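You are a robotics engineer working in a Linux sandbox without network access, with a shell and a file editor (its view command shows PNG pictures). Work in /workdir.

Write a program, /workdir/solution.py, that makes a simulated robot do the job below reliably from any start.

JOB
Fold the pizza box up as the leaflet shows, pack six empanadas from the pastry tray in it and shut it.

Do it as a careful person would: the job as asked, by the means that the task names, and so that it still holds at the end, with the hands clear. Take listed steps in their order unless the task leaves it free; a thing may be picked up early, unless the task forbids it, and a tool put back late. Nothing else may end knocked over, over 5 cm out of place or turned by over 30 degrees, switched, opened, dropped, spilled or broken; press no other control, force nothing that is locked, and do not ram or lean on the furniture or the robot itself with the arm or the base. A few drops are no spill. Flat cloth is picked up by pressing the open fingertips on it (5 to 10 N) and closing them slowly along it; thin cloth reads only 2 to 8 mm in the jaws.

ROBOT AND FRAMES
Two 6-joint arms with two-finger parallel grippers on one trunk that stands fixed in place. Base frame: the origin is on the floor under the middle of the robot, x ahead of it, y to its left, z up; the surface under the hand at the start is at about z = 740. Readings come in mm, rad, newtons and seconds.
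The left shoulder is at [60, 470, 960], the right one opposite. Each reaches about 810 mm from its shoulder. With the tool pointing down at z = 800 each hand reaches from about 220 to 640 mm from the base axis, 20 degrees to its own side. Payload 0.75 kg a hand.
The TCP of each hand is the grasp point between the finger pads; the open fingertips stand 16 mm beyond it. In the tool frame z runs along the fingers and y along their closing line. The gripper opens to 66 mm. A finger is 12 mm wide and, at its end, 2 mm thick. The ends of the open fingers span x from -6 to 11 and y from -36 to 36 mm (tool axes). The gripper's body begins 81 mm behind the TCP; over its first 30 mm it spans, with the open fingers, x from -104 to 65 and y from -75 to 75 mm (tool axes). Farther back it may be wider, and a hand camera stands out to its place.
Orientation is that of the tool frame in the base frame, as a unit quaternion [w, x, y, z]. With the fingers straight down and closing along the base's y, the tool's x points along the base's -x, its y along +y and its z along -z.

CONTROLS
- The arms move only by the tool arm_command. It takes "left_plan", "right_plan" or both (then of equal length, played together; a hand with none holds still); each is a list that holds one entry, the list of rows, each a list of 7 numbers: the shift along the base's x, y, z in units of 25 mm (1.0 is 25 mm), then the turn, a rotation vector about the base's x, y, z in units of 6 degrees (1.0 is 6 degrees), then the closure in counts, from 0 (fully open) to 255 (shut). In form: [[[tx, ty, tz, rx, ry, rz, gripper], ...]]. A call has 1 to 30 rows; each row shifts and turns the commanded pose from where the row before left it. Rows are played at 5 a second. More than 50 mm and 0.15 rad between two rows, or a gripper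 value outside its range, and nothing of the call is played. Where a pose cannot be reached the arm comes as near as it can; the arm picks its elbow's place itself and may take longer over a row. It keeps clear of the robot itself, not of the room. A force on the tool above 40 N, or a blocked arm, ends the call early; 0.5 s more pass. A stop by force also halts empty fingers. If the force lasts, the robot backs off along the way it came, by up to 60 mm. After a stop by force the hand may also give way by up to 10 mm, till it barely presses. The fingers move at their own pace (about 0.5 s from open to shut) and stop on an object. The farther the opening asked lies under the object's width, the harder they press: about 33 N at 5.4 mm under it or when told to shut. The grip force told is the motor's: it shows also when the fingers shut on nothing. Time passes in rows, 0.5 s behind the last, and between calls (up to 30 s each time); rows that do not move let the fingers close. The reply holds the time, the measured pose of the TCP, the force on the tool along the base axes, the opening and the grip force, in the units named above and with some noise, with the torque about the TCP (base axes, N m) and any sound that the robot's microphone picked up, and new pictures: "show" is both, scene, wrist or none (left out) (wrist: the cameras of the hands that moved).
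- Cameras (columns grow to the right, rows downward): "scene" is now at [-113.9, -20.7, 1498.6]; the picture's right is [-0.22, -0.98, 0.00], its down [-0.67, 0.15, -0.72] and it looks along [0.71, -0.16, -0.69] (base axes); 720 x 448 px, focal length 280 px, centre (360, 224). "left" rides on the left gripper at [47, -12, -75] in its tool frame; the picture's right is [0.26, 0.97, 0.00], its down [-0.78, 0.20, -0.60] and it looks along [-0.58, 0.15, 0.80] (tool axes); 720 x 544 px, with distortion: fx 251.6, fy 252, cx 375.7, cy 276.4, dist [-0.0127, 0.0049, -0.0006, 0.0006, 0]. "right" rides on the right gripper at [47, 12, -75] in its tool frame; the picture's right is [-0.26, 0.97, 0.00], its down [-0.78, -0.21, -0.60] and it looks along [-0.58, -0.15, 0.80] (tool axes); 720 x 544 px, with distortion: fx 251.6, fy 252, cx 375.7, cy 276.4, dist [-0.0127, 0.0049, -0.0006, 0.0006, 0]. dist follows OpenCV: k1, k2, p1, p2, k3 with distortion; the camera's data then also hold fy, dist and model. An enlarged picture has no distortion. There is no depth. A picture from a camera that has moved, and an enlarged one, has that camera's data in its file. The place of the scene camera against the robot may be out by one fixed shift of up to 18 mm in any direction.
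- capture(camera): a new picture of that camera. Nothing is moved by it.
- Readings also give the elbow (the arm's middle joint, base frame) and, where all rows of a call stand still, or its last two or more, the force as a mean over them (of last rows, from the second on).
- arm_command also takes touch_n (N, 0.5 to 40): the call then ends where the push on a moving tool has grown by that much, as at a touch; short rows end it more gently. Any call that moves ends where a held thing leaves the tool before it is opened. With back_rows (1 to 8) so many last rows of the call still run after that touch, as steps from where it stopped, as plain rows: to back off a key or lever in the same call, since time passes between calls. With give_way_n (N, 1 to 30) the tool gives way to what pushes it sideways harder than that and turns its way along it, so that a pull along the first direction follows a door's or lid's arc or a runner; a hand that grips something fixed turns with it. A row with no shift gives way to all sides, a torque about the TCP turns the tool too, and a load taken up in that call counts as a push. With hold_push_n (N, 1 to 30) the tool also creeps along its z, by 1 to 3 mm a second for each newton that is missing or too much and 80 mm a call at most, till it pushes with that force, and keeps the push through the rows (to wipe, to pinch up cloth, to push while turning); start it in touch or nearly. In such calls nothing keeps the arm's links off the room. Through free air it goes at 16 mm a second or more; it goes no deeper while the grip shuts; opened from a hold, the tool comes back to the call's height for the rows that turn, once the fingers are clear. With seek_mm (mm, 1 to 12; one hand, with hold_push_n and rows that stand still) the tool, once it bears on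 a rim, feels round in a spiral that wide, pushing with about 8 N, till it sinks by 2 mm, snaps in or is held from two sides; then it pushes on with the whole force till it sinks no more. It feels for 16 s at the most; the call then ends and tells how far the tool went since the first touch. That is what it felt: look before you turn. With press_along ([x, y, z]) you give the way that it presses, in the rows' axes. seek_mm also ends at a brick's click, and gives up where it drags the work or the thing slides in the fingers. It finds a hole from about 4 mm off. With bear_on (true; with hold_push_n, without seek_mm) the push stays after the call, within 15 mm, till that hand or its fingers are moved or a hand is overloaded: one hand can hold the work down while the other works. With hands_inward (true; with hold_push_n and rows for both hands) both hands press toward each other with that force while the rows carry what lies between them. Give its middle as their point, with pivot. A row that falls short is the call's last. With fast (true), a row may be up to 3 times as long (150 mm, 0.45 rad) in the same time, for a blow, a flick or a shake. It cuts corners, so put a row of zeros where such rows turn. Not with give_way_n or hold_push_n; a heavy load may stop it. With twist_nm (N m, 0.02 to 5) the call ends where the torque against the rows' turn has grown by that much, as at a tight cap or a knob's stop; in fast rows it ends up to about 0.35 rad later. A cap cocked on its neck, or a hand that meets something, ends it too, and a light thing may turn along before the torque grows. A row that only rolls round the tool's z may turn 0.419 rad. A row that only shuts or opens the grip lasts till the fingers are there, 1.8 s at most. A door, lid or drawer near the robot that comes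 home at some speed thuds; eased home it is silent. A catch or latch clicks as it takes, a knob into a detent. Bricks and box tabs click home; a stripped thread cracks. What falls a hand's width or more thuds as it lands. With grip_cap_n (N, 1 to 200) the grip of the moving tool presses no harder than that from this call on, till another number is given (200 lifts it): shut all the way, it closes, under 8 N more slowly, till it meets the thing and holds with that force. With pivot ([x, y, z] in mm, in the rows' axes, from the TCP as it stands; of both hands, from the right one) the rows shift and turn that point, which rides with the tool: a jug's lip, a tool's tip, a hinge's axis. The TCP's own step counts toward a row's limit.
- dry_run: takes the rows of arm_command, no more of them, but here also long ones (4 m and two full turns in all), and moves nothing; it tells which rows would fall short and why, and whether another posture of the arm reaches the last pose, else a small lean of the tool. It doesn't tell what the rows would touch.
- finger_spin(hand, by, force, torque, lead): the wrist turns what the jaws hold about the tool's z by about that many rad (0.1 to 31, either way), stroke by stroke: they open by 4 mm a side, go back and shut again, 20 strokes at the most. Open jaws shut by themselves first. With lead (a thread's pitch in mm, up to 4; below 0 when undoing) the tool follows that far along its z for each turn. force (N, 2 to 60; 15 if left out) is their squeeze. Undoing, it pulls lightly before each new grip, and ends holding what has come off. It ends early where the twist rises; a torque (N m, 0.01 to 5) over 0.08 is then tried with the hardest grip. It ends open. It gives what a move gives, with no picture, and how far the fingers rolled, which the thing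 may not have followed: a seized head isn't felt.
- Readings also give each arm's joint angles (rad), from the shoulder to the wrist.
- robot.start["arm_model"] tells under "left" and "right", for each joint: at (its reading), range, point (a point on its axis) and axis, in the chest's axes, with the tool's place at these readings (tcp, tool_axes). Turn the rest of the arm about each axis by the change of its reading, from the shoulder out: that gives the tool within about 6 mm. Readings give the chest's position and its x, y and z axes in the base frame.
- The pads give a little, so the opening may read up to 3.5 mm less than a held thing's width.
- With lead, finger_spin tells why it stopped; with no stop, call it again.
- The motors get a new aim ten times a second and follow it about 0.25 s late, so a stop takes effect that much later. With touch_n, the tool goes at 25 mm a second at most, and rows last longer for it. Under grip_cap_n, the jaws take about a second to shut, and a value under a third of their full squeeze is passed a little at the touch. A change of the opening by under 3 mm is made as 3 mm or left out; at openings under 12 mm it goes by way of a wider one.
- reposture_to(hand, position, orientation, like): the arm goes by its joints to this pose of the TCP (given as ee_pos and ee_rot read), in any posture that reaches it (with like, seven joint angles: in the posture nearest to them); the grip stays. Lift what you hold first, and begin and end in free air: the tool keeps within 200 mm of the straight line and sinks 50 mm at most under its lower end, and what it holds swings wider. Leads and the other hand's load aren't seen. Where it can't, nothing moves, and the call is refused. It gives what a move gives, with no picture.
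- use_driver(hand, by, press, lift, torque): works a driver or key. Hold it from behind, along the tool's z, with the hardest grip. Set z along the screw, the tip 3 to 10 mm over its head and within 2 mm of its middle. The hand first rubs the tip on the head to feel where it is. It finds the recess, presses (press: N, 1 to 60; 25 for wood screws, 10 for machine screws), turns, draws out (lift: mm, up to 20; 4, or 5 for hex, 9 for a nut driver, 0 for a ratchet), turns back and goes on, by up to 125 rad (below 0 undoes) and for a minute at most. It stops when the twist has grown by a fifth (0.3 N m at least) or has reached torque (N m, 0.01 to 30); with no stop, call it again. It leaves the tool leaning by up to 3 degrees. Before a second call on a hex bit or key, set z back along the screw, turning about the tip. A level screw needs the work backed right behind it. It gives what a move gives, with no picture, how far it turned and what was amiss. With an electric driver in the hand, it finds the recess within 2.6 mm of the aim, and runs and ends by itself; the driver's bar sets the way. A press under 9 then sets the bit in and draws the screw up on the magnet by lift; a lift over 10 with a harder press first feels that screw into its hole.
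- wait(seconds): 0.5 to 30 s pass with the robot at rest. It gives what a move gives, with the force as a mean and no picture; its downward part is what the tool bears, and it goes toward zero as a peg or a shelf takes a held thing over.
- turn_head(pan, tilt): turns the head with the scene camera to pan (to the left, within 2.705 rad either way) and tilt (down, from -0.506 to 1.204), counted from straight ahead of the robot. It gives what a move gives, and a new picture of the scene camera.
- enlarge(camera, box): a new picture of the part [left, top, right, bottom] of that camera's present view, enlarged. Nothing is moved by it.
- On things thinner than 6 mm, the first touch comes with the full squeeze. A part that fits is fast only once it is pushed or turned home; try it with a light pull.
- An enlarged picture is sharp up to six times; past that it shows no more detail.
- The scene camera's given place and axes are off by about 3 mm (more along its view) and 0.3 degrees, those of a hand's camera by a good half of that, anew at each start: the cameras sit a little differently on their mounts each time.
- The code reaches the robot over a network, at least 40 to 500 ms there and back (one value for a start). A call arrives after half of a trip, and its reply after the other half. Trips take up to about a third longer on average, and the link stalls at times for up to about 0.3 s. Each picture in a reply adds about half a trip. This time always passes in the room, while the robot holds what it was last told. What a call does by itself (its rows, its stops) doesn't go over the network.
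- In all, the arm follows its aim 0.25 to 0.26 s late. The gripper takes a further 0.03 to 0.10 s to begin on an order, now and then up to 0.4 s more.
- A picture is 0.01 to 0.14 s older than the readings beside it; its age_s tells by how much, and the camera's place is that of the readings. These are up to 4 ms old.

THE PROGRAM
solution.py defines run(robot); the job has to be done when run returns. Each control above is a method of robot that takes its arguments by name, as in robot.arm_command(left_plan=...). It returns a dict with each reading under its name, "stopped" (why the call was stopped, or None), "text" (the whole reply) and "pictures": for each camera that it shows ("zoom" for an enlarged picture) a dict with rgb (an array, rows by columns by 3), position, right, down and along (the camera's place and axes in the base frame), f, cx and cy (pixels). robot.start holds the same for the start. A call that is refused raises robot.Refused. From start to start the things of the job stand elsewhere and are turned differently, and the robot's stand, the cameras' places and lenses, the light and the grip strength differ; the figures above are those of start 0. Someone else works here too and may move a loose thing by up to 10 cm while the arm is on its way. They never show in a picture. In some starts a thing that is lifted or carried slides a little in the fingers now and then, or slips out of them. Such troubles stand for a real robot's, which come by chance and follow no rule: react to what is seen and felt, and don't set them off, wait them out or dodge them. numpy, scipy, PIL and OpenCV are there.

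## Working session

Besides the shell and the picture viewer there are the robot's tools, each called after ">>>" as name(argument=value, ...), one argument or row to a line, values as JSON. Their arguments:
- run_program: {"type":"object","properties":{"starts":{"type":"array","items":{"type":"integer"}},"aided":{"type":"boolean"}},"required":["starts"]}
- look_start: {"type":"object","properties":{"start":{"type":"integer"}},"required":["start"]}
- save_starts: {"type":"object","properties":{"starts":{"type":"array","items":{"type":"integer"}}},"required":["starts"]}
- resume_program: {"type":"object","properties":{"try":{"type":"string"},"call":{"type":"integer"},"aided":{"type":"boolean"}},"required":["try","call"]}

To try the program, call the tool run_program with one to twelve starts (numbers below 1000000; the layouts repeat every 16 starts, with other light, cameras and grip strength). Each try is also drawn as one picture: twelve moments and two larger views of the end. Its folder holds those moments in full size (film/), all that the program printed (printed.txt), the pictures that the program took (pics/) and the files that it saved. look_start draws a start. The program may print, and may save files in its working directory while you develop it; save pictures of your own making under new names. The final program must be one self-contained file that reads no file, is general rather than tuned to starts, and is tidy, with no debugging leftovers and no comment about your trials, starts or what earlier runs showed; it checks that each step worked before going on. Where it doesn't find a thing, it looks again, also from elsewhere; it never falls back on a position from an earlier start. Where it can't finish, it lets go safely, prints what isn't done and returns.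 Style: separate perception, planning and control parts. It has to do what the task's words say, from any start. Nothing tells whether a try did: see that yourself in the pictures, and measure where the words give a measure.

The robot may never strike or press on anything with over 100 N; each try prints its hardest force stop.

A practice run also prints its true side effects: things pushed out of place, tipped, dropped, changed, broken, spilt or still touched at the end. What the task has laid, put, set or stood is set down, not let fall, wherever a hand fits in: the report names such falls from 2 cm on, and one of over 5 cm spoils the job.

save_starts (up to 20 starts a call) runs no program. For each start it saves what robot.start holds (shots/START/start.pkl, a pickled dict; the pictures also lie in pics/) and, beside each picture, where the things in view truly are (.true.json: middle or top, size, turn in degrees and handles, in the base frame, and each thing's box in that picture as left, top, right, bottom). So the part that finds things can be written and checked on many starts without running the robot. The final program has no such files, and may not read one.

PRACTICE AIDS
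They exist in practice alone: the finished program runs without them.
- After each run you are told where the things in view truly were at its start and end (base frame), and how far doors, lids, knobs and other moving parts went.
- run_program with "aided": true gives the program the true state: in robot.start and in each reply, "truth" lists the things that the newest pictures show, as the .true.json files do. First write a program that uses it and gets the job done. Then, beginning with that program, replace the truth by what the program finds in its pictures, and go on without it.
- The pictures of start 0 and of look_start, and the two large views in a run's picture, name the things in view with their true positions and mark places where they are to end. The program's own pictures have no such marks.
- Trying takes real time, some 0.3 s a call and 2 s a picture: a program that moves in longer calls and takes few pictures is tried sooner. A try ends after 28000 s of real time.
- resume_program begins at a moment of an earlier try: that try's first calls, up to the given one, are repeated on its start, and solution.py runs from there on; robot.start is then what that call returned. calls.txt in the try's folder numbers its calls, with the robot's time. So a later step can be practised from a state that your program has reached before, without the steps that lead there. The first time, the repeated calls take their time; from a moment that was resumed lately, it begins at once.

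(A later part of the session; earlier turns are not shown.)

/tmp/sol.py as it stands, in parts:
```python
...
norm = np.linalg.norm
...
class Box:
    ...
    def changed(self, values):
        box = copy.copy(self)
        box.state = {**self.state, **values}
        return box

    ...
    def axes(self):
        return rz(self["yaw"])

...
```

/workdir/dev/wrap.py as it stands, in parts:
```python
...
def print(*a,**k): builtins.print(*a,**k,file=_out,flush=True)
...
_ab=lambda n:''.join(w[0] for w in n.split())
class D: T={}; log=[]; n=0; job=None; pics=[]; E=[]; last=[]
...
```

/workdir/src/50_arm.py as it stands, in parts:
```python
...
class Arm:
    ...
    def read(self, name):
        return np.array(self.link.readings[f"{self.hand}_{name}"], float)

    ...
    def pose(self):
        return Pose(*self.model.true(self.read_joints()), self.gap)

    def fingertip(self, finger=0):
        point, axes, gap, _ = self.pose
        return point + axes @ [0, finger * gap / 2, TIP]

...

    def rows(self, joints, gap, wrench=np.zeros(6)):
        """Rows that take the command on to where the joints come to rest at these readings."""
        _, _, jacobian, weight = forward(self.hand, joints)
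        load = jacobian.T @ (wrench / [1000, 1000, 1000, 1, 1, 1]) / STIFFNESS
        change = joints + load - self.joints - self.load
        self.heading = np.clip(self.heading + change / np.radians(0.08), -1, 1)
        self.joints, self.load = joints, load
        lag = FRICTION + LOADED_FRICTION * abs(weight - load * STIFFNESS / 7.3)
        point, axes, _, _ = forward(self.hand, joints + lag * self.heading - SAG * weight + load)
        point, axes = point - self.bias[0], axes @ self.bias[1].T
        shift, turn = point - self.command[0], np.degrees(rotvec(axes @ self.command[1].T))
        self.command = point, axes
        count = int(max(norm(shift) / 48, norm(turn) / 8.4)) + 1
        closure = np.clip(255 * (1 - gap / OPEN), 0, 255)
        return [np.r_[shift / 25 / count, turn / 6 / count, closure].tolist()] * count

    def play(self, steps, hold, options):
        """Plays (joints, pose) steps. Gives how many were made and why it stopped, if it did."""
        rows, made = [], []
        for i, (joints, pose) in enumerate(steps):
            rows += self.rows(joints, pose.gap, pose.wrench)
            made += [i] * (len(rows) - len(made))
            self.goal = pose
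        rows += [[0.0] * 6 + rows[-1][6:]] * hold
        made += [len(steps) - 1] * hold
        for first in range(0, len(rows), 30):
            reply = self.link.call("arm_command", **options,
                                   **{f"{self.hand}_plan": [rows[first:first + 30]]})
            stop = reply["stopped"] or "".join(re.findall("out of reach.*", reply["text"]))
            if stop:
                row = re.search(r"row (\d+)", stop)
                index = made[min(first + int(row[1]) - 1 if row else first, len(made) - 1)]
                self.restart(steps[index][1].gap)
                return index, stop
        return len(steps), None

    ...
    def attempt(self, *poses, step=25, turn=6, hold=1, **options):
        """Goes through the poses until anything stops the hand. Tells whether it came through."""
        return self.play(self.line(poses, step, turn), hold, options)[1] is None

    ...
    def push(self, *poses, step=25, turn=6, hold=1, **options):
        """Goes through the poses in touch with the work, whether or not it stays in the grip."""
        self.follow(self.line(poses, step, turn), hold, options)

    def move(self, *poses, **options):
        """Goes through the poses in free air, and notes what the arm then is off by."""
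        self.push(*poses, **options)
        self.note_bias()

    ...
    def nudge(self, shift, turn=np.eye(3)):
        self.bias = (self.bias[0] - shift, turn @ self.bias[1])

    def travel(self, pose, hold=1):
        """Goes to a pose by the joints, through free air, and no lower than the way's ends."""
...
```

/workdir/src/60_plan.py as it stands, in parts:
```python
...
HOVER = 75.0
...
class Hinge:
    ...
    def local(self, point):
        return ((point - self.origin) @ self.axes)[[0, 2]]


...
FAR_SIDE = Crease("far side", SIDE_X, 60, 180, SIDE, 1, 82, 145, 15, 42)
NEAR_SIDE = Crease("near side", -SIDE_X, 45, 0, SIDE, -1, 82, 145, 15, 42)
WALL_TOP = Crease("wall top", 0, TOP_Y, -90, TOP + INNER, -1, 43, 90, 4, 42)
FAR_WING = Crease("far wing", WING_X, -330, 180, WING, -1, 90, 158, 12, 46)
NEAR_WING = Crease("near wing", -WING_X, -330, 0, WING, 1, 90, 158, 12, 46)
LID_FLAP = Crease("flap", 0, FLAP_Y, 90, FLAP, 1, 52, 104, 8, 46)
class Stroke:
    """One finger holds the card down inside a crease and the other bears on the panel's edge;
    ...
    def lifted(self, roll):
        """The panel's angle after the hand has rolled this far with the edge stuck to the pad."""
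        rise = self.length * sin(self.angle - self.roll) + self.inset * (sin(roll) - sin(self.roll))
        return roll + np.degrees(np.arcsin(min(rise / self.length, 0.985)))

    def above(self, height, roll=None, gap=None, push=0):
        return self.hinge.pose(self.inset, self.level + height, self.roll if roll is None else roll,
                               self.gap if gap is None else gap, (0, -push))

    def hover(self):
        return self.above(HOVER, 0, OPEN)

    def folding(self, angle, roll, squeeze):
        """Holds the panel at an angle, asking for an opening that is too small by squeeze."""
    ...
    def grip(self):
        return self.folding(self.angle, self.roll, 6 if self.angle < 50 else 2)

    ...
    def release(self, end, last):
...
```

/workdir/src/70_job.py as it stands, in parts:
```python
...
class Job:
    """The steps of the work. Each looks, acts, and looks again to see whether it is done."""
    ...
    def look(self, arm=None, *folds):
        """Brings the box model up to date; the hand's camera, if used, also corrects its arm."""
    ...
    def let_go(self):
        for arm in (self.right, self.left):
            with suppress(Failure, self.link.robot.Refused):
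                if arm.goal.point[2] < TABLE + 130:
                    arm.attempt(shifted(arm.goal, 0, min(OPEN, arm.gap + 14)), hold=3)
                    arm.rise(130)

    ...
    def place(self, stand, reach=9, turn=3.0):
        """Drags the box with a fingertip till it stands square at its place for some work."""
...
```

```bash
cd /workdir; cat src/70_job.py
```

```text
# =============================================================================
# Job
# =============================================================================

EARS = ("near front ear", "near back ear", "far back ear", "far front ear")
LOCKED = dict.fromkeys(("far side", "near side", "far front ear", "near front ear",
                        "front wall", "wall top", "inner wall"), 90.0)


def about(angle, reach, step=3.0):
    return angle + np.arange(-reach, reach + 0.1, step)


class Job:
    """The steps of the work. Each looks, acts, and looks again to see whether it is done."""

    def __init__(self, robot):
        self.link = Link(robot)
        self.left, self.right = Arm(self.link, "left"), Arm(self.link, "right")
        self.camera = SceneCamera(self.link)
        self.box = self.tray = self.room = None

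    def steps(self):
        return [("finding the box, the tray and the leaflet", self.survey),
                ("folding the side walls up", self.fold_sides),
                ("turning the ears in", self.fold_ears),
                ("folding the front wall up and over", self.fold_front),
                ("locking the tabs", self.lock_tabs),
                ("folding the wings and the flap", self.fold_lid),
                ("raising the back wall", self.raise_back),
                ("packing six empanadas", self.pack),
                ("shutting the lid", self.shut)]

    # ---- looking ------------------------------------------------------------

    def look(self, arm=None, *folds):
        """Brings the box model up to date; the hand's camera, if used, also corrects its arm."""
        for attempt in range(3):
            if attempt:
                self.park()
                arm = None
            scene = self.camera.enlarge(np.vstack(self.box.outlines()), 45 + 60 * attempt)
            shot = arm and arm.shoot()
            wrist = arm and arm.model.camera(shot)
            box, seen = track(self.box, scene, wrist, folds)
            if agreement(box, scene) > 0.45:
                if arm and agreement(box, seen) > 0.5 and norm(seen.position - wrist.position) < 8:
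                    arm.learn([(shot, seen)])
                moved, self.box = drift(self.box, box), box
                return moved
        raise Failure("the box cannot be made out")

    def calibrate(self, arm):
        """Learns what an arm's readings are out by from its camera's views of the box."""
        shots = []
        for _ in range(2):
            for pose in viewpoints(arm.hand, self.box):
                if arm.model.solve(pose) is not None:
                    arm.travel(pose, hold=2)
                    shot = arm.shoot()
                    self.look()
                    shots.append((shot, self.box))
            for doubt in (6, 3, 1.5):
                views = [(shot, box, align(box, arm.model.camera(shot), doubt)) for shot, box in shots]
                arm.model.samples = []
                arm.learn([(shot, seen) for shot, box, seen in views if agreement(box, seen) > 0.6])
            if len(arm.model.samples) >= 5:
                return
        raise Failure(f"the {arm.hand} hand's camera does not make out the box")

    def look_at_tray(self):
        for attempt in range(3):
            if attempt:
                self.park()
            tray = find_tray(self.camera.enlarge(TRAY_SIDE, 100 * attempt))
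            if tray is not None:
                self.tray = tray
                return
        raise Failure("the tray with the empanadas cannot be made out")

    def survey(self):
        self.park()
        for pan, tilt in ((-0.2, 0.85), (-0.45, 0.95), (0.05, 0.75)):
            view = self.camera.turn(pan, tilt)
            self.box = self.camera.calibrate(slide(Box(420.0, -300.0, 0.0), view, 300, 180)[0])
            if agreement(self.box, self.camera.show(self.box)) > 0.6:
                break
            self.camera.error[:] = 0
        else:
            raise Failure("the flat box cannot be made out")
        self.calibrate(self.right)
        shift = np.r_[-self.right.model.base[:2], 0]
        self.right.model.shift(shift)
        self.camera.error[:3] += shift
        self.park()
        self.look()
        self.room = find_room(self.camera.enlarge(FAR_SIDE_OF_TABLE, 0), self.box)
        self.look_at_tray()

    # ---- moving about -------------------------------------------------------

    def park(self, *arms):
        for arm in arms or (self.left, self.right):
            if norm(arm.goal.point - PARKED[arm.hand].point) > 40:
                arm.rise(130)
                arm.travel(PARKED[arm.hand])

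    def let_go(self):
        for arm in (self.right, self.left):
            with suppress(Failure, self.link.robot.Refused):
                if arm.goal.point[2] < TABLE + 130:
                    arm.attempt(shifted(arm.goal, 0, min(OPEN, arm.gap + 14)), hold=3)
                    arm.rise(130)

    def insist(self, attempt, tries, trouble):
        """Repeats an attempt till it tells that its aim is reached; backs off where it is blocked."""
        for count in range(tries):
            try:
                if attempt(count):
                    return
            except Blocked:
                self.let_go()
                self.look()
        raise Failure(trouble)

    def misplaced(self, stand, reach, turn):
        return plan_drag(self.box, stands(self.room, self.tray)[stand], reach, turn)

    def place(self, stand, reach=9, turn=3.0):
        """Drags the box with a fingertip till it stands square at its place for some work."""
        arm = self.right

        def drag(count):
            ease = 1 + max(0, count - 3) / 5
            way = self.misplaced(stand, reach * ease, turn * ease)
            if way is None:
                return True
            box, (spot, goal) = self.box, way
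            arm.travel(drag_pose(box, spot, 70))
            if self.look() < 10:
                arm.move(drag_pose(box, spot, 12))
                arm.push(drag_pose(box, spot, 1), drag_pose(box, spot, 0, 8), step=5, hold=0)
                arm.push(drag_pose(goal, spot, 0, 8), drag_pose(goal, spot, 1),
                         drag_pose(goal, spot, 70), step=10)
                self.box = box.changed({name: (box[name] + goal[name]) / 2 for name in PLACE})
                self.look()
            return False

        self.insist(drag, 14, "the box cannot be dragged into place")

    # ---- folding ------------------------------------------------------------

    def land(self, stroke):
        """Sets the inner fingertip on the card, feeling for its level and mending any miss."""
        arm, hinge = self.right, stroke.hinge
        arm.travel(stroke.above(HOVER))
        arm.move(stroke.above(14))
        for _ in range(3):
            arm.push(stroke.above(3), stroke.above(-0.5), stroke.above(-0.5, push=9), step=4)
            x, stroke.level = hinge.local(arm.fingertip(hinge.finger))
            if abs(x - stroke.inset) < 2:
                return
            arm.nudge(0.8 * (stroke.inset - x) * hinge.axes[:, 0])
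            arm.push(stroke.above(14), hold=0)

    def stroke(self, crease, aim, squeeze):
        """Makes one stroke, gripping lightly till the outer fingertip is off the table."""
        arm, stroke = self.right, Stroke(self.box, crease, aim)
        self.land(stroke)
        going = (arm.attempt(stroke.above(0, push=stroke.PUSH), stroke.grip(), hold=4, grip_cap_n=8)
                 and arm.attempt(stroke.fold()[0][0]))
        x, _ = stroke.hinge.local(arm.fingertip(crease.finger))
        stroke.inset = min(stroke.inset, x + 1.5)
        poses, end, roll = stroke.fold()
        if going and arm.attempt(poses[0], *poses, grip_cap_n=squeeze if stroke.angle < 30 else 12):
            self.link.wait(crease.hold if end >= aim - 1 else 1.5)
            with suppress(Blocked):
                arm.push(*stroke.release(end, roll), hold=0)
        arm.move(stroke.hover(), hold=2, grip_cap_n=200)
        return end >= aim - 1

    def fold(self, crease, stand):
        """Strokes a panel up till it rests at its goal."""
        aim, complete, squeezes = crease.aim, False, itertools.cycle((17, 20, 15))

        def attempt(_):
            nonlocal aim, complete
            self.right.travel(Stroke(self.box, crease, aim).hover(), hold=2)
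            self.look(self.right, {crease.panel: np.arange(-3, 126, 3.0)})
            angle = self.box[crease.panel]
            if angle >= crease.goal:
                return True
            if self.misplaced(stand, 26, 7):
                self.place(stand)
                return False
            if complete and angle > crease.goal - 10:
                aim = min(aim + 6, 168)
            complete = self.stroke(crease, aim, next(squeezes))
            return False

        self.place(stand)
        self.insist(attempt, 18, f"the {crease.panel} does not stay folded")

    def fold_sides(self):
        self.fold(FAR_SIDE, "far side")
        self.fold(NEAR_SIDE, "near side")

    def turn_ear(self, ear, count):
        arm, side = self.right, PANELS[ear].parent
        if self.misplaced(stand := "far ears" if "far" in ear else "near side", 24, 13):
            self.place(stand)
        arm.travel(ear_pose(self.box, ear, self.box[ear], HOVER, 26), hold=2)
        self.look(arm, {side: about(self.box[side], 12)}, {ear: about(self.box[ear], 24)})
        box, angle, aim = self.box, self.box[ear], min(152 + 4 * count, 164)
        if angle >= 72:
            return True
        arm.move(ear_pose(box, ear, angle, 60, 26))
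        arm.move(ear_pose(box, ear, angle, 22, 26))
        arm.push(ear_pose(box, ear, angle, 22, 0), hold=3, grip_cap_n=15)
        arm.push(*(ear_pose(box, ear, a, 22, 0, 4) for a in np.linspace(angle, aim, 16)), turn=8)
        self.link.wait(5)
        arm.push(*(ear_pose(box, ear, a, 22, 0) for a in np.linspace(aim, 0.6 * aim, 6)),
                 ear_pose(box, ear, 0.6 * aim, 22, 22), turn=8, grip_cap_n=200)
        arm.move(ear_pose(box, ear, 0.6 * aim, HOVER, 22), hold=2)
        self.look(arm, {ear: np.arange(-30, 121, 3.0)}, {side: about(box[side], 12)})
        return self.box[ear] >= 72

    def fold_ears(self):
        for ear in EARS:
            self.insist(partial(self.turn_ear, ear), 4, f"the {ear} does not stay in")

    def raise_front(self):
        """The right hand holds the base down while the left rolls the front wall up and over."""
        left, right = self.left, self.right
        right.travel(right_hinge(self.box).pose(150, 80, 10, 0))
        wall, top = self.box["front wall"], self.box["wall top"]
        left.travel(left_hinge(self.box).pose(-110, 130, -25, OPEN, outer=True))
        left.move(strip_pose(self.box, wall, top, 0, reach=80, clear=8), hold=2)
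        if self.look(left) > 12:
            raise Blocked("the box has moved")
        box = self.box
        holder = right_hinge(box)
        right.move(holder.pose(150, 16, 10, 0))
        right.push(holder.pose(150, 3, 10, 0), holder.pose(150, 3, 10, 0, (0, -16)), step=5)
        for reach, clear in ((80, 8), (50, 5), (33, 4)):
            left.move(strip_pose(box, wall, top, 0, reach=reach, clear=clear))
        for angles, push in (((0, top + 6), 0), ((6, 50), 2), ((15, 60), 5), ((28, 62), 5),
                             ((42, 62), 5), ((58, 62), 5), ((72, 62), 5)):
            if angles[0] > wall - 5:
                left.move(strip_pose(box, *angles, 0, push), step=8)
        for way in ((84, 62, 0, 5, 32), (92, 64, 0, 6, 34), (92, 78, 0, 7, 36), (91, 90, 0, 8, 37),
                    (91, 92, 15, 13, 37)):
            left.push(strip_pose(box, *way), step=8)
        right.push(holder.pose(150, 3, 10, 0), holder.pose(150, 90, 10, 0), hold=0)

    def push_inner_wall(self):
        """The right hand takes over from the left, and squeezes the inner wall to the front wall."""
        left, right = self.left, self.right
        hinge = right_hinge(self.box)
        right.move(hinge.pose(41, 85, 0, 56))
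        right.move(hinge.pose(41, 56, 0, 56))
        right.push(*(hinge.pose(x, z, 0, gap, (0, -push)) for x, z, gap, push in (
            (41, 42, 56, 4), (40, 36, 54, 10), (38, 30, 50, 12), (35, 24, 45, 10), (33, 22, 36, 7))),
            step=6)
        left.move(shifted(left.goal, [0, 0, 60]), shifted(left.goal, [0, 120, 110]))
        for x, z, gap, push in ((30, 15, 32, 9), (26, 11, 28, 11), (23, 9, 25, 11)):
            right.push(hinge.pose(x, z, 0, gap, (0, -push), gap - 3), step=6, hold=2)
        right.push(hinge.pose(22, 9, 0, 23, (0, -10), 0), hold=4)
        for roll in (-8, -16, -8, 0) * 3:
            gap = right.gap
            right.push(hinge.pose(gap * cos(roll) - 1.5, 8 - gap * sin(roll), roll, gap, (0, -6), 0),
                       hold=4)
            if roll == 0 and right.gap < 16:
                break
        right.push(shifted(right.goal, 0, 30), hold=2)
        right.rise(95)

    def fold_front(self):
        def attempt(_):
            self.place("front wall")
            self.raise_front()
            self.push_inner_wall()
            self.box = self.box.changed(LOCKED)
            self.look(None, {"front wall": np.arange(30, 100, 3.0)})
            return self.box["front wall"] > 80

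        self.look_at_tray()
        self.fold(WALL_TOP, "wall top")
        self.place("front wall")
        self.park(self.right)
        self.calibrate(self.left)
        self.link.clicks = 0
        self.insist(attempt, 3, "the front wall does not stay up")
        self.park(self.left)

    def lock_tabs(self):
        """Pinches the inner wall upright over its slots and presses it down till both tabs click."""
        arm = self.right

        def attempt(count):
            along = (0, 60, -60)[count % 3]
            arm.travel(front_hinge(self.box, along).pose(20, HOVER, 0, 30), hold=2)
            self.look(arm)
            hinge = front_hinge(self.box, along)
            for height in (HOVER, 18, 6):
                arm.move(hinge.pose(20, height, 0, 30))
            arm.push(hinge.pose(11, 6, 0, 12, (0, -2), 0), hold=6)
            arm.push(shifted(arm.goal, 0, 30), hold=2)
            arm.rise(HOVER + TIP)
            self.look(arm)
            hinge = front_hinge(self.box, along)
            arm.move(hinge.pose(4, 70, 0, 0), hold=2)
            arm.move(hinge.pose(4, 60, 0, 0))
            for push in (8, 16, 23, 30):
                if self.link.clicks < 2:
                    arm.push(hinge.pose(4, 53, 0, 0, (0, -push)), hold=4)
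            arm.push(hinge.pose(4, 53, 0, 0), hinge.pose(4, 90, 0, 0))
            return self.link.clicks >= 2

        self.insist(attempt, 5, "the tabs do not click home")
        self.box = self.box.changed(LOCKED)
        self.look()

    def fold_lid(self):
        for crease in (FAR_WING, NEAR_WING, LID_FLAP):
            self.fold(crease, "lid")

    def raise_back(self):
        """The left hand holds the box while the right lifts the lid by a wing to crease the back."""
        left, right = self.left, self.right

        def attempt(count):
            self.place("packing")
            right.travel(wing_pose(self.box, 0, 26, 80))
            left.travel(side_wall_pose(self.box, 36, 90), hold=2)
            if self.look(left) > 12:
                return False
            box, start, top = self.box, max(0.0, self.box["back wall"]), 72 + 6 * count
            for back in (45, 0, 0):
                left.move(side_wall_pose(box, 36, back))
            left.push(side_wall_pose(box, 0), hold=5, grip_cap_n=25)
            left.push(side_wall_pose(box, 0, push=10))
            right.move(wing_pose(box, start, 26, 80), wing_pose(box, start, 26, 35))
            right.move(wing_pose(box, start, 26))
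            right.push(wing_pose(box, start, 0), hold=5, grip_cap_n=8)
            right.push(*(wing_pose(box, angle, 0) for angle in np.linspace(start, top, 14)), step=12)
            self.link.wait(8)
            right.push(*(wing_pose(box, angle, 0) for angle in np.linspace(top, 26, 8)))
            right.push(wing_pose(box, 26, 26), hold=2, grip_cap_n=200)
            right.move(wing_pose(box, 26, 26, 70))
            left.push(side_wall_pose(box, 0), side_wall_pose(box, 30), hold=3, grip_cap_n=200)
            left.move(side_wall_pose(box, 30, 70))
            self.park(left)
            right.travel(WAITING)
            self.box = box.changed({"back wall": 18.0})
            self.look(None, {"back wall": np.arange(-2, 50, 1.0)}, {"lid": about(0, 3, 1)})
            return self.box["back wall"] + self.box["lid"] >= 12

        self.look_at_tray()
        self.insist(attempt, 4, "the back wall does not stay raised")

    # ---- packing ------------------------------------------------------------

    def carry(self, arm, empanada, target, height):
        """Takes an empanada to a place, after a closer look at it. Tells whether it got there."""
        _, pick, place = plan_carry(arm, empanada, target, height, self.room)
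        arm.travel(shifted(pick, 70 * UP), hold=2)
        found = [e for e in find_empanadas(arm.view(), empanada.centre, 120)
                 if norm(e.centre - empanada.centre) < 35]
        plan = found and plan_carry(arm, found[0]._replace(floor=empanada.floor), target, height,
                                    self.room)
        if not plan:
            return False
        _, pick, place = plan
        arm.travel(shifted(pick, 70 * UP))
        for lift in (38, 8, 0):
            arm.move(shifted(pick, lift * UP))
        if not self.grip(arm, pick) or not arm.attempt(*carry_path(self.box, pick, place)):
            arm.push(shifted(arm.goal, 0, 56), hold=2, grip_cap_n=200)
            arm.rise(95)
            return False
        arm.note_bias()
        for lift in (25, 8):
            arm.move(shifted(place, lift * UP, 0))
        arm.push(shifted(place, 0.5 * UP, 0))
        arm.push(shifted(place, 0.5 * UP, 56), hold=2, grip_cap_n=200)
        arm.move(shifted(place, 85 * UP, 56))
        return True

    def grip(self, arm, pick):
        """Shuts the fingers too gently to dent pastry. Tells whether they hold an empanada."""
        arm.push(shifted(pick, 0, 0), hold=8, grip_cap_n=4)
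        lift = 0
        for _ in range(6):
            gap = arm.gap
            arm.push(shifted(pick, lift * UP, 0))
            if abs(arm.gap - gap) < 0.5:
                if arm.gap < 51 or lift > 3:
                    break
                lift += 2
        return 25 < arm.gap < 54

    def pack_one(self, _):
        left, right = self.left, self.right
        self.park(left)
        right.travel(WAITING)
        self.look()
        box, view = self.box, self.camera.enlarge(np.vstack([TRAY_SIDE, self.box.outlines()[0]]), 0)
        free = [slot for slot in SLOTS
                if warm_share(view, box.at(*slot, 22), box.axes, (25, 10)) < 0.4]
        if not free:
            return True
        tray = find_tray(view)
        self.tray = self.tray if tray is None else tray
        loose = self.find_loose(view)
        target = Empanada(box.at(*free[0], 0)[:2], box["yaw"], TABLE + CARD)
        for empanada in loose:
            if plan_carry(right, empanada, target, 60, self.room):
                self.carry(right, empanada, target, 60)
                return False
        for empanada, spot in itertools.product(loose, free_spots(self.tray, loose)[::3]):
            if plan_carry(left, empanada, spot, 42, self.room) and \
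                    plan_carry(right, spot, target, 60, self.room):
                self.carry(left, empanada, spot, 42)
                return False
        raise Failure("no empanada is in reach")

    def find_loose(self, view):
        """The empanadas outside the box, nearest the right arm first."""
        middle = self.tray.mean(axis=0)
        for attempt in range(2):
            if attempt:
                self.left.travel(Pose(np.r_[np.maximum(middle, [300, 0]), TABLE + 190],
                                      rz(-90) @ DOWN, OPEN), hold=2)
                view = self.left.view()
                self.park(self.left)
            found = [e for e in find_empanadas(view, middle, 350)
                     if (abs(self.box.local(np.r_[e.centre, TABLE])[:2]) > [SIDE_X, WALL_Y]).any()]
            on_tray = [e for e in found if cv2.pointPolygonTest(self.tray, tuple(e.centre), True) > -25]
            beside = [e._replace(floor=TABLE) for e in found if e.centre[1] < self.tray[:, 1].max()]
            if on_tray or beside:
                return sorted(on_tray or beside, key=lambda e: norm(e.centre - shoulder("right")[:2]))
        raise Failure("no more empanadas can be found")

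    def pack(self):
        self.insist(self.pack_one, 26, "not all six empanadas are in the box")

    # ---- shutting -----------------------------------------------------------

    def bring_lid_over(self):
        """The right hand's tip gets behind the lid and swings it over till it is ajar."""
        arm, box = self.right, self.box
        wall, lid = box["back wall"], box["lid"]
        if wall + lid < 45:
            end = on_lid(wall, lid, LID)
            arm.travel(behind_pose(box, end + [-60, 108]))
            arm.move(behind_pose(box, end + [-42, 8]))
            arm.move(behind_pose(box, [end[0] + 15, max(end[1] - 47, 12)]))
            corners = [(wall - 10, lid), (30, 8), (60, 12), (90, 12), (90, 40), (90, AJAR)]
        else:
            arm.travel(shifted(lid_pose(box, wall, lid, 188, clear=40), 50 * UP))
            arm.move(lid_pose(box, wall, lid, 188, clear=40), lid_pose(box, wall, lid, 188, clear=8))
            corners = [(wall, lid), (90, min(lid, AJAR)), (90, AJAR)]
        angles = np.vstack([np.linspace(a, b, 5)[1:] for a, b in zip(corners, corners[1:])])
        arm.push(*(lid_pose(box, *pair, 188) for pair in angles), step=15)
        arm.move(*(lid_pose(box, 90, AJAR, reach) for reach in (160, 130, 110)), step=10)
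        self.box = box.changed({"back wall": 90.0, "lid": float(AJAR)})

    def tuck_and_press(self):
        """The left hand guides the flap inside the front wall while the right presses the lid home."""
        left, right = self.left, self.right
        left.travel(tuck_pose(self.box, self.box["flap"], -20, 45), hold=2)
        self.look(left, {"lid": about(AJAR, 8, 1)}, {"flap": about(self.box["flap"], 21)})
        box, flap = self.box, self.box["flap"]
        for clear in (25, 8, 2):
            left.move(tuck_pose(box, flap, clear=clear))
        for angle in (70, 80, 90, 100, 106):
            if angle > flap:
                left.push(tuck_pose(box, angle, push=min(5, (angle - 50) / 6)), step=4)
        for lid, push in ((72, 3), (76, 5), (80, 6), (83, 6)):
            right.push(lid_pose(box, 90, lid, 110, push), step=4)
        left.move(shifted(left.goal, box.axes @ [0, 12, 4]), shifted(left.goal, box.axes @ [0, 70, 70]))
        right.push(lid_pose(box, 90, 90, 110, 5), lid_pose(box, 90, 90, 110, 9), step=5, hold=3)
        right.push(lid_pose(box, 90, 90, 110), lid_pose(box, 90, 80, 110), lid_pose(box, 90, 40, 110))

    def look_at_lid(self):
        self.park()
        self.link.wait(5)
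        self.box = self.box.changed({"back wall": 90.0, "lid": 90.0})
        self.look(None, {"back wall": np.arange(14, 95, 4.0), "lid": np.arange(-4, 97, 2.0)})
        return self.box["back wall"] > 83 and self.box["back wall"] + self.box["lid"] > 175

    def shut(self):
        def attempt(_):
            with suppress(Blocked):
                self.bring_lid_over()
                self.tuck_and_press()
            self.let_go()
            return self.look_at_lid()

        self.insist(attempt, 4, "the lid does not stay shut")


def run(robot):
    job = Job(robot)
    steps = job.steps()
    for index, (_, step) in enumerate(steps):
        try:
            step()
        except (Failure, robot.Refused) as trouble:
            job.let_go()
            print(f"Stopped, as {trouble}. Not done:", "; ".join(name for name, _ in steps[index:]))
            return
    print("The box is folded, holds six empanadas and is shut.")
```

```bash
cd /workdir; tail -8 src/50_arm.py; head -20 src/60_plan.py; cat dev/build.sh; cat dev/wrap.py; cat dev/x3.py
```

```text
        self.note_bias()

    def rise(self, height, gap=None):
        """Goes straight up till the TCP is at least this high over the table."""
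        lift = max(0, TABLE + height - self.goal.point[2])
        self.move(shifted(self.goal, lift * UP, gap), grip_cap_n=200)


# =============================================================================
# Planning
# =============================================================================

HOVER = 75.0
PARKED = {"left": Pose(np.array([270.0, 560, 990]), rz(-90) @ DOWN, OPEN),
          "right": Pose(np.array([280.0, -720, 1000]), DOWN, OPEN)}
WAITING = Pose(np.array([360.0, -330, 1010]), DOWN, OPEN)

# Hand poses for learning what an arm's readings are out by: place in the box frame, and turns.
VIEWPOINTS = {
    "right": [((-60, -120, 240), 5, 5, 0), ((-30, -100, 115), 10, -10, 100),
              ((-80, -120, 110), 30, 20, 35), ((-30, 95, 120), 0, 30, 10),
              ((40, 60, 120), -30, -20, -35), ((20, -20, 130), 25, -20, -80),
              ((60, -190, 125), 15, 0, -85)],
    "left": [((-40, 250, 145), -20, 10, -40), ((-80, 170, 125), -25, 0, -50),
             ((-5, 295, 235), -55, -15, -100), ((10, 155, 140), -40, -15, -120),
             ((0, 230, 150), -50, 20, -125), ((-10, 225, 220), -15, -25, -200),
             ((-30, 265, 130), -15, -20, -180)]}

#!/bin/bash
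# build.sh final | build.sh dev [last] [resume]
cd /workdir; cat src/[0-9]*.py > /tmp/sol.py
if [ "$1" = final ]; then cp /tmp/sol.py solution.py; else
( cat /tmp/sol.py; cat dev/wrap.py; echo "LAST=${2:-8}; RESUME='$3'"; [ -n "$4" ] && cat $4 ) > solution.py; fi
python3 -m py_compile solution.py


# ---------------- dev wrapper ----------------
import pickle, sys, types, builtins, traceback, time as _time, os
_m=types.ModuleType('sol'); _m.__dict__.update(globals()); sys.modules['sol']=_m
for _c in list(globals().values()):
    if isinstance(_c,type) and _c.__module__==Job.__module__ and _c is not Job: _c.__module__='sol'
_out=open('out.txt','w')
def print(*a,**k): builtins.print(*a,**k,file=_out,flush=True)
np.set_printoptions(precision=1,suppress=True,linewidth=200)
_NAME={'left':'far','right':'near'}
def _name(n):
    n=n.replace('pizza box ','').replace('lid wing','wing').replace('lid flap','flap')
    return ' '.join(_NAME.get(w,w) for w in n.split())
_PIV={'pizza box':(0,0),'back wall':(0,-111.6),'front wall':(0,111.6),'far side':(126.5,0),'near side':(-126.5,0)}
def _truepose(T):
    a=[];b=[]
    for t in T:
        n=_name(t['name'])
        if n in _PIV: a.append(_PIV[n]); b.append(t.get('pivot',t['centre'])[:2])
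    if len(a)<3: return None
    a=np.array(a,float);b=np.array(b,float);a0,b0=a.mean(0),b.mean(0);H=(a-a0).T@(b-b0); y=np.degrees(np.arctan2(H[0,1]-H[1,0],H[0,0]+H[1,1]))
    return np.r_[b0-rz(y)[:2,:2]@a0,y]
_ab=lambda n:''.join(w[0] for w in n.split())
class D: T={}; log=[]; n=0; job=None; pics=[]; E=[]; last=[]
_call=Link.call
def call(self,name,**k):
    r=_call(self,name,**k); D.n+=1
    T=r.get('truth',[]); D.T.update({_name(t['name']):t['now'] for t in T if 'now' in t}); p=_truepose(T)
    if p is not None: D.T['pose']=p
    if name=='enlarge' or r['pictures']: D.last=T
    D.log.append((name,k,{a:b for a,b in r.items() if a!='pictures'},{a:{x:y for x,y in b.items() if x!='rgb'} for a,b in r['pictures'].items()}))
    if r.get('stopped'):
        s=r['stopped']; f=sys._getframe(); st=[]
        while f: st.append(f); f=f.f_back
        where=[f"{f.f_code.co_name}:{f.f_lineno}" for f in st if 'Job' in f.f_code.co_qualname][:1]
        print(f'   stop#{D.n}','held' if 'held thing' in s else s.split('(')[1][:62],*where)
    for l in r['text'].split('\n'):
        if 'out of reach' in l or 'heard' in l: print(f'   !!#{D.n}',l.replace('out of reach, approached as far as the arm can','OOR')[:130])
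    return r
Link.call=call
_track=track; CHEAT=True
def track(box,scene,wrist,folds):
    b,seen=_track(box,scene,wrist,folds); names=list({n:0 for a in folds for n in a})
    e=(np.array([b[k] for k in PLACE])-D.T['pose']) if 'pose' in D.T else ''
    s=' '.join(f"{_ab(n)}={b[n]:.0f}/{D.T.get(n,np.nan):.0f}" for n in names)
    w=f"w{agreement(b,seen):.2f} {seen.position-wrist.position}" if wrist else ''
    D.pics.append((D.n,dict(box.state),dict(b.state),D.job.camera.error.copy(),wrist and (wrist.position,wrist.axes),dict(D.T),folds,bool(wrist)))
    bad={n:D.T[n] for n in names if n in D.T and abs(b[n]-D.T[n])>7}
    print(f"  look#{D.n} {b['x']:.0f},{b['y']:.0f},{b['yaw']:.0f} e{e} s{agreement(b,scene):.2f}",w,s,'WRONG' if bad else '')
    return (b.changed(bad) if CHEAT else b),seen
_learn=Calibration.learn
def learn(self,S):
    _learn(self,S)
    if len(S)!=1: print('  learn',len(S),[round(float(norm(self.camera(a).position-b.position)),1) for a,b in S])
Calibration.learn=learn
def _wrapm(name,after=None):
    f=getattr(Job,name)
    def g(self,*a,**k):
        r=f(self,*a,**k); after(self,a,r); return r
    setattr(Job,name,g)
def _all(job):
    if 'truth' not in job.link.robot.start: return ''
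    r=job.link.call('capture',camera='scene'); return ' '.join(f"{_ab(n)}={v:.0f}" for n,v in sorted(D.T.items()) if n!='pose' and abs(v)>.9)+f" {D.T.get('pose')}"
_insist=Job.insist
def insist(self,attempt,tries,trouble):
    def a(c):
        try: return attempt(c)
        except Blocked as e: print('  BLOCKED',e,[f'{f.name}:{f.lineno}' for f in traceback.extract_tb(e.__traceback__)][1:4]); raise
    return _insist(self,a,tries,trouble)
Job.insist=insist
_wrapm('stroke',lambda s,a,r:print(f'  stroke {a[0].panel} aim {a[1]} sq {a[2]} full {r}'))
_place=Job.place
def place(self,*a):
    n=D.n; _place(self,*a)
    if D.n>n: print(f'  placed {a[0]} in {D.n-n}')
Job.place=place
_wrapm('look_at_tray',lambda s,a,r:print('  tray',s.tray.mean(0),s.tray[:,1].min().round(),'room',s.room))
_wrapm('calibrate',lambda s,a,r:print('  cal',a[0].hand,len(a[0].model.samples),np.degrees(a[0].model.values[:12]),a[0].model.values[12:]))
_wrapm('raise_front',lambda s,a,r:print('  raised',_all(s)))
_wrapm('push_inner_wall',lambda s,a,r:print('  pushed',_all(s)))
_wrapm('bring_lid_over',lambda s,a,r:print('  over',_all(s)))
_wrapm('tuck_and_press',lambda s,a,r:print('  tucked',_all(s)))
_wrapm('grip',lambda s,a,r:print('  grip',a[0].hand,a[0].gap,r,'lean',np.degrees(np.arcsin(a[1].axes[:2,2]))))
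def _emps(job):
    if 'truth' not in job.link.robot.start: return ''
    T=job.link.call('capture',camera='scene')['truth']; p=D.T['pose']; b=Box(*p)
    return [(*b.local(np.array(t['centre'])).round().astype(int).tolist(),int(wrap(t['yaw']-p[2],180)),t['tilt']) for t in T if t['name']=='empanada' and b.local(np.array(t['centre']))[1]<125],[t['centre'][:2] for t in T if 'tray' in t['name']]
_wrapm('carry',lambda s,a,r:print('  carry',a[0].hand,a[1].centre,r,_emps(s)))
_find=find_empanadas
def find_empanadas(view,centre,half):
    E=_find(view,centre,half); T=[t for t in D.last if t['name']=='empanada']
    if half==120:
        e=[e for e in E if norm(e.centre-centre)<35]
        if e and T: t=min(T,key=lambda t:norm(t['centre'][:2]-e[0].centre)); print('  hover err',e[0].centre-t['centre'][:2],round(wrap(e[0].yaw-t['yaw'],180)),'scene err',centre-t['centre'][:2])
        else: print('  hover',len(e))
    return E
def _save(job,i):
    rob=job.link.robot; rd=job.link.readings; job.link.robot=job.link.readings=None
    pickle.dump((job.__dict__,D.T),open(f'ck{i}.pkl','wb')); job.link.robot=rob; job.link.readings=rd
def run(robot):
    job=Job(robot); first=0; D.job=job
    if RESUME:
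        job.__dict__,D.T=pickle.load(open(RESUME,'rb')); job.link.robot=robot; job.link.readings=robot.start; first=int(RESUME[-5])+1
    steps=job.steps(); t0=_time.time()
    try:
        for i,(name,step) in list(enumerate(steps))[first:LAST+1]:
            print('==',name); step(); job.link.wait(.5); _save(job,i); n=D.n
            print(f'CK{i} call {n} t {job.link.readings["time_s"]:.0f} real {_time.time()-t0:.0f}',_all(job))
        print('DONE',_emps(job))
    except (Failure,robot.Refused) as e:
        print('FAILED',repr(e),[f'{f.name}:{f.lineno}' for f in traceback.extract_tb(e.__traceback__)][1:],_all(job)); job.let_go()
    except Exception: print(traceback.format_exc())
    print('END real',round(_time.time()-t0),'cpu',round(_time.process_time()))
    pickle.dump(D.log,open('log.pkl','wb')); pickle.dump(D.pics,open('looks.pkl','wb'))


VAR=[dict(n='P21N17',P=21,N=17,rows=8),dict(n='P16N11',P=16,N=11,rows=8),dict(n='P21N17slow',P=21,N=17,rows=16)]
def trial(job,crease,v):
    arm=job.right; st=Stroke(job.box.changed({crease.panel:0.0}),crease,70); st.PUSH=v['P']; h=st.hinge; r0=-4.6
    touch=OPEN-st.span(0,0,-2.8); st.gap=OPEN; st.inset=touch-5
    arm.travel(st.above(HOVER,r0)); arm.move(st.above(14,r0))
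    arm.push(st.above(4,r0),st.above(0,r0),st.above(0,r0,push=5),step=4,hold=0)
    arm.push(h.pose(touch+4,st.level,r0,OPEN,(4,-5)),step=3)
    x,z=h.local(arm.fingertip(h.finger)); f0=arm.read('force'); t0=arm.read('ft_torque')@h.axes[:,1]
    st.level=z-1.5; h.origin=h.origin+max(0,x-touch)*h.axes[:,0]; st.inset=min(x,touch)
    n=v['rows']; poses=[st.folding(max(0,st.lifted(r)),r,s) for r,s in zip(np.linspace(r0,0.2,n+1),np.linspace(0,9,n+1))]
    ok=arm.attempt(*poses,grip_cap_n=v['N'],show='wrist'); f1=arm.read('force')[2]; t1=arm.read('ft_torque')@h.axes[:,1]; T0=D.T.get(crease.panel,np.nan); n0=arm.read('finger_force')
    x2,_=h.local(arm.fingertip(h.finger)); g0=arm.gap; ins=np.clip(g0+1-st.span(0,3,0.2),5,st.inset); h.origin=h.origin+(x2-ins)*h.axes[:,0]; dx=x2-st.inset; st.inset=ins
    poses=[st.folding(st.lifted(r),r,10) for r in np.linspace(0.2,28,9)]
    if ok: ok=arm.attempt(*poses,show='wrist')
    T=D.T.get(crease.panel,np.nan)+(D.T['inner wall'] if crease is WALL_TOP else 0); end=st.lifted(28)
    s=f"{v['n']:10} {_ab(crease.panel):3} a0 {job.box[crease.panel]:.0f} F{f0[2]:.0f},{f1:.0f},{arm.read('force')[2]:.0f} t{t0:.2f},{t1:.2f} lvl {st.level:.1f} x{x-touch:.1f} dx {dx:.1f} g{g0:.0f},{arm.gap:.0f}/{poses[-1].gap+10:.0f} n{n0:.0f},{arm.read('finger_force'):.0f} phi {T0:.1f},{T:.0f}/{end:.0f} {'' if ok else 'STOP'}"
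    with suppress(Blocked): arm.push(*st.release(end,28),hold=0,grip_cap_n=12)
    arm.move(st.hover(),hold=2,grip_cap_n=200)
    job.look(arm,{crease.panel:np.arange(-3,80,3.0)}); print('T',s,'rest',round(D.T.get(crease.panel),1),f'#{D.n}')
def expt(job):
    k=int(abs(job.link.robot.start['right_joint angles'][0])*1e3)%3
    for i,(c,stand) in enumerate(((FAR_SIDE,'far side'),(NEAR_SIDE,'near side'),(WALL_TOP,'wall top'),(FAR_WING,'lid'),(NEAR_WING,'lid'),(LID_FLAP,'lid'))):
        job.place(stand,14,5); job.right.travel(Stroke(job.box,c,70).hover(),hold=2); job.look(job.right)
        for j in range(3):
            try: trial(job,c,VAR[(i+k+j)%3])
            except Blocked as e: print('BL',e); job.let_go(); job.look()
            if D.T[c.panel]>4: break
Job.steps=lambda self:[('survey',self.survey),('x',lambda:expt(self))]
```

```bash
cd /workdir; cat dev/x1.py; cat dev/sm.py; ls runs | tail -20
```

```text
def trial(job,crease,N,cap,r0,r1,rows,tag,sq=8,**kw):
    arm=job.right; job.look(); box=job.box.changed({crease.panel:0.0}); st=Stroke(box,crease,100); st.PUSH=N; st.roll=r0
    job.land(st); f0=arm.read('force')[2]
    ok=arm.attempt(st.above(0,push=N),st.grip(),hold=4,grip_cap_n=cap)
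    x,_=st.hinge.local(arm.fingertip(crease.finger)); g0,n0=arm.gap,arm.read('finger_force'); dx=x-st.inset
    if ok and x<st.inset-2.5: st.inset=x; ok=arm.attempt(st.grip(),hold=2)
    rolls=np.linspace(r0,r1,rows+1)[1:]
    if ok: ok=arm.attempt(*[st.folding(st.lifted(r),r,sq) for r in rolls],hold=0,show='wrist')
    T=D.T.get(crease.panel,np.nan); x1,z1=st.hinge.local(arm.fingertip(crease.finger))
    print(f'{tag} N{N} cap{cap} r0 {r0} r1 {r1} rows {rows}: land F{f0:.0f} lvl {st.level:.1f} dx {dx:.1f} g{g0} n{n0:.0f} -> {"" if ok else "STOP"} phi {T:.1f}/{st.lifted(r1):.0f} g{arm.gap} n{arm.read("finger_force"):.0f} dx {x1-st.inset:.1f} F{arm.read("force")[2]:.0f} #{D.n}')
    arm.attempt(st.above(0,r1,66,10),st.above(10,0,66),hold=0,grip_cap_n=200); arm.move(st.hover(),hold=1,show='wrist'); print('    rest',D.T.get(crease.panel))
def expt(job):
    job.place('far side'); c=FAR_SIDE
    job.right.travel(Stroke(job.box,c,100).hover(),hold=2); job.look(job.right)
    for a in ((21,12,-2.8,3,2),(21,20,-2.8,3,2),(30,25,-2.8,3,2),(21,20,-4.5,3,2),(21,20,-1.2,3,2),(21,12,-2.8,8,3),(21,20,-2.8,8,3),(30,25,-2.8,8,3),(21,20,-2.8,8,2),(21,20,-2.8,8,8),(21,20,-1.2,8,3),(21,20,-4.5,8,3)):
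        trial(job,c,*a,'T')
Job.steps=lambda self:[('survey',self.survey),('x',lambda:expt(self))]
# compact summary of out.txt
import sys,re,glob
for d in sorted(sum((glob.glob(f'/workdir/runs/{a}*') for a in sys.argv[1].split(',')),[])):
    print('\n#####',d.split('/')[-1],end=''); step=-1; lo,hi=(int(a) for a in sys.argv[2:4]) if len(sys.argv)>3 else (0,9)
    names=['finding','folding the side','turning','folding the front','locking','folding the wings','raising','packing','shutting']
    for l in open(d+'/out.txt'):
        l=l.rstrip()
        if l.startswith('=='): step=next((i for i,n in enumerate(names) if l[3:].startswith(n)),step+1); print('\n' if lo<=step<=hi else '',end=''); continue
        if not lo<=step<=hi and not l.startswith(('FAILED','DONE','END','Trace')): continue
        m=re.match(r'  look#(\d+) (\S+) e(\[.*?\])? s(\S+) ?(w\S+ \[.*?\])?(.*)',l)
        if m:
            if m[6].strip(): print(m[6].strip().replace(' WRONG',f' WRONG#{m[1]}'),end=' ')
            if float(m[4])<.5: print(f'(s{m[4]}#{m[1]})',end=' ')
        elif l.startswith('  stroke'): print('>>' if 'True' in l else '>',end=' ')
        elif l.startswith('  placed'): print('P'+l.split()[-1],end=' ')
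        elif l.startswith(('  learn','  tray','  cal')): 
            if l.startswith('  learn'): print('L'+l.split()[1],end=' ')
        elif l.startswith('   stop'): print('['+re.sub(r'(left|right) hand\): the force on the tool passed its limit at','\\1',l[7:]).strip()+']',end=' ')
        else: print(re.sub(r' +',' ',l).strip(),end=' | ')
print()
058_start9
059_start11
059_start13
059_start3
059_start4
059_start6
059_start9
060_start0
060_start11
060_start13
060_start14
060_start4
060_start5
060_start6
060_start9
061_start11
061_start4
061_start5
061_start6
061_start9
```

```bash
cd /workdir; python3 - <<'E'
import re
p='src/50_arm.py'; s=open(p).read()
s=s.replace('''    def rows(self, joints, gap, wrench=np.zeros(6)):''','''    def rows(self, joints, gap, wrench, pace):''')
s=s.replace('''count = int(max(norm(shift) / 48, norm(turn) / 8.4)) + 1''','''count = int(max(norm(shift) / 48, norm(turn) / 8.4) / pace) + 1''')
s=s.replace('''rows += self.rows(joints, pose.gap, pose.wrench)''','''rows += self.rows(joints, pose.gap, pose.wrench, 3 if options.get("fast") else 1)''')
open(p,'w').write(s)
E
cat > dev/x4.py <<'E'

VAR=[dict(n='c12r6',N=12,rows=6),dict(n='c12f3',N=12,rows=3),dict(n='c9r6',N=9,rows=6),dict(n='c16f3',N=16,rows=3)]
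def trial(job,crease,v,r0):
    arm=job.right; st=Stroke(job.box.changed({crease.panel:0.0}),crease,100); h=st.hinge; st.roll=r0
    arm.travel(st.above(HOVER)); arm.move(st.above(14)); xs=[h.local(arm.fingertip(h.finger))[0]-st.inset]
    arm.move(st.above(5)); xs.append(h.local(arm.fingertip(h.finger))[0]-st.inset)
    for k in range(2):
        arm.push(st.above(-0.5),st.above(-0.5,push=9),step=4)
        x,st.level=h.local(arm.fingertip(h.finger)); xs.append(x-st.inset)
        if -4<x-st.inset<2.5 or k: break
        arm.nudge((st.inset-x)*h.axes[:,0]); arm.push(st.above(8),hold=0)
    f0=arm.read('force')[2]; h.origin=h.origin; st.inset=min(x,st.inset+1)
    ok=arm.attempt(st.above(0,push=st.PUSH),st.grip(),hold=3,grip_cap_n=v['N']); f1=arm.read('force')[2]; n0=arm.read('finger_force'); g0=arm.gap
    x2,_=h.local(arm.fingertip(h.finger)); dx=x2-st.inset; st.inset=min(st.inset,x2+1)
    poses=[st.folding(st.lifted(r),r,9) for r in np.linspace(r0,45,v['rows']+1)[1:]]; t0=job.link.readings['time_s']
    if ok: ok=arm.attempt(*poses,turn=30,step=60,hold=0,show='wrist',**({'fast':True} if v['rows']<5 else {}))
    T=D.T.get(crease.panel,np.nan)+(D.T['inner wall'] if crease is WALL_TOP else 0); end=st.lifted(45)
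    s=f"{v['n']:6} {_ab(crease.panel):3} r{r0} F{f0:.0f},{f1:.0f},{arm.read('force')[2]:.0f} lvl {st.level:.1f} x{np.array(xs)} dx {dx:.1f} g{g0:.0f},{arm.gap:.0f}/{poses[-1].gap+9:.0f} n{n0:.0f},{arm.read('finger_force'):.0f} t{job.link.readings['time_s']-t0:.1f} phi {T:.0f}/{end:.0f} {'' if ok else 'STOP'}"
    with suppress(Blocked):
        if ok: arm.push(*st.release(end,45),hold=0,grip_cap_n=12)
    arm.move(st.hover(),hold=2,grip_cap_n=200)
    job.look(arm,{crease.panel:np.arange(-3,80,3.0)}); print('T',s,'rest',round(D.T.get(crease.panel),1),f'#{D.n}')
def expt(job):
    k=int(abs(job.link.robot.start['right_joint angles'][0])*1e3)%4
    for i,(c,stand) in enumerate(((FAR_SIDE,'far side'),(NEAR_SIDE,'near side'),(WALL_TOP,'wall top'),(FAR_WING,'lid'),(NEAR_WING,'lid'),(LID_FLAP,'lid'))):
        job.place(stand,14,5); job.right.travel(Stroke(job.box,c,70).hover(),hold=2); job.look(job.right)
        for j in range(4):
            try: trial(job,c,VAR[(i+k+j)%4],-2.8)
            except Blocked as e: print('BL',e); job.let_go(); job.look()
            if D.T[c.panel]>4: break
Job.steps=lambda self:[('survey',self.survey),('x',lambda:expt(self))]
E
bash dev/build.sh dev 1 '' dev/x4.py
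```

```text
(no output)
```

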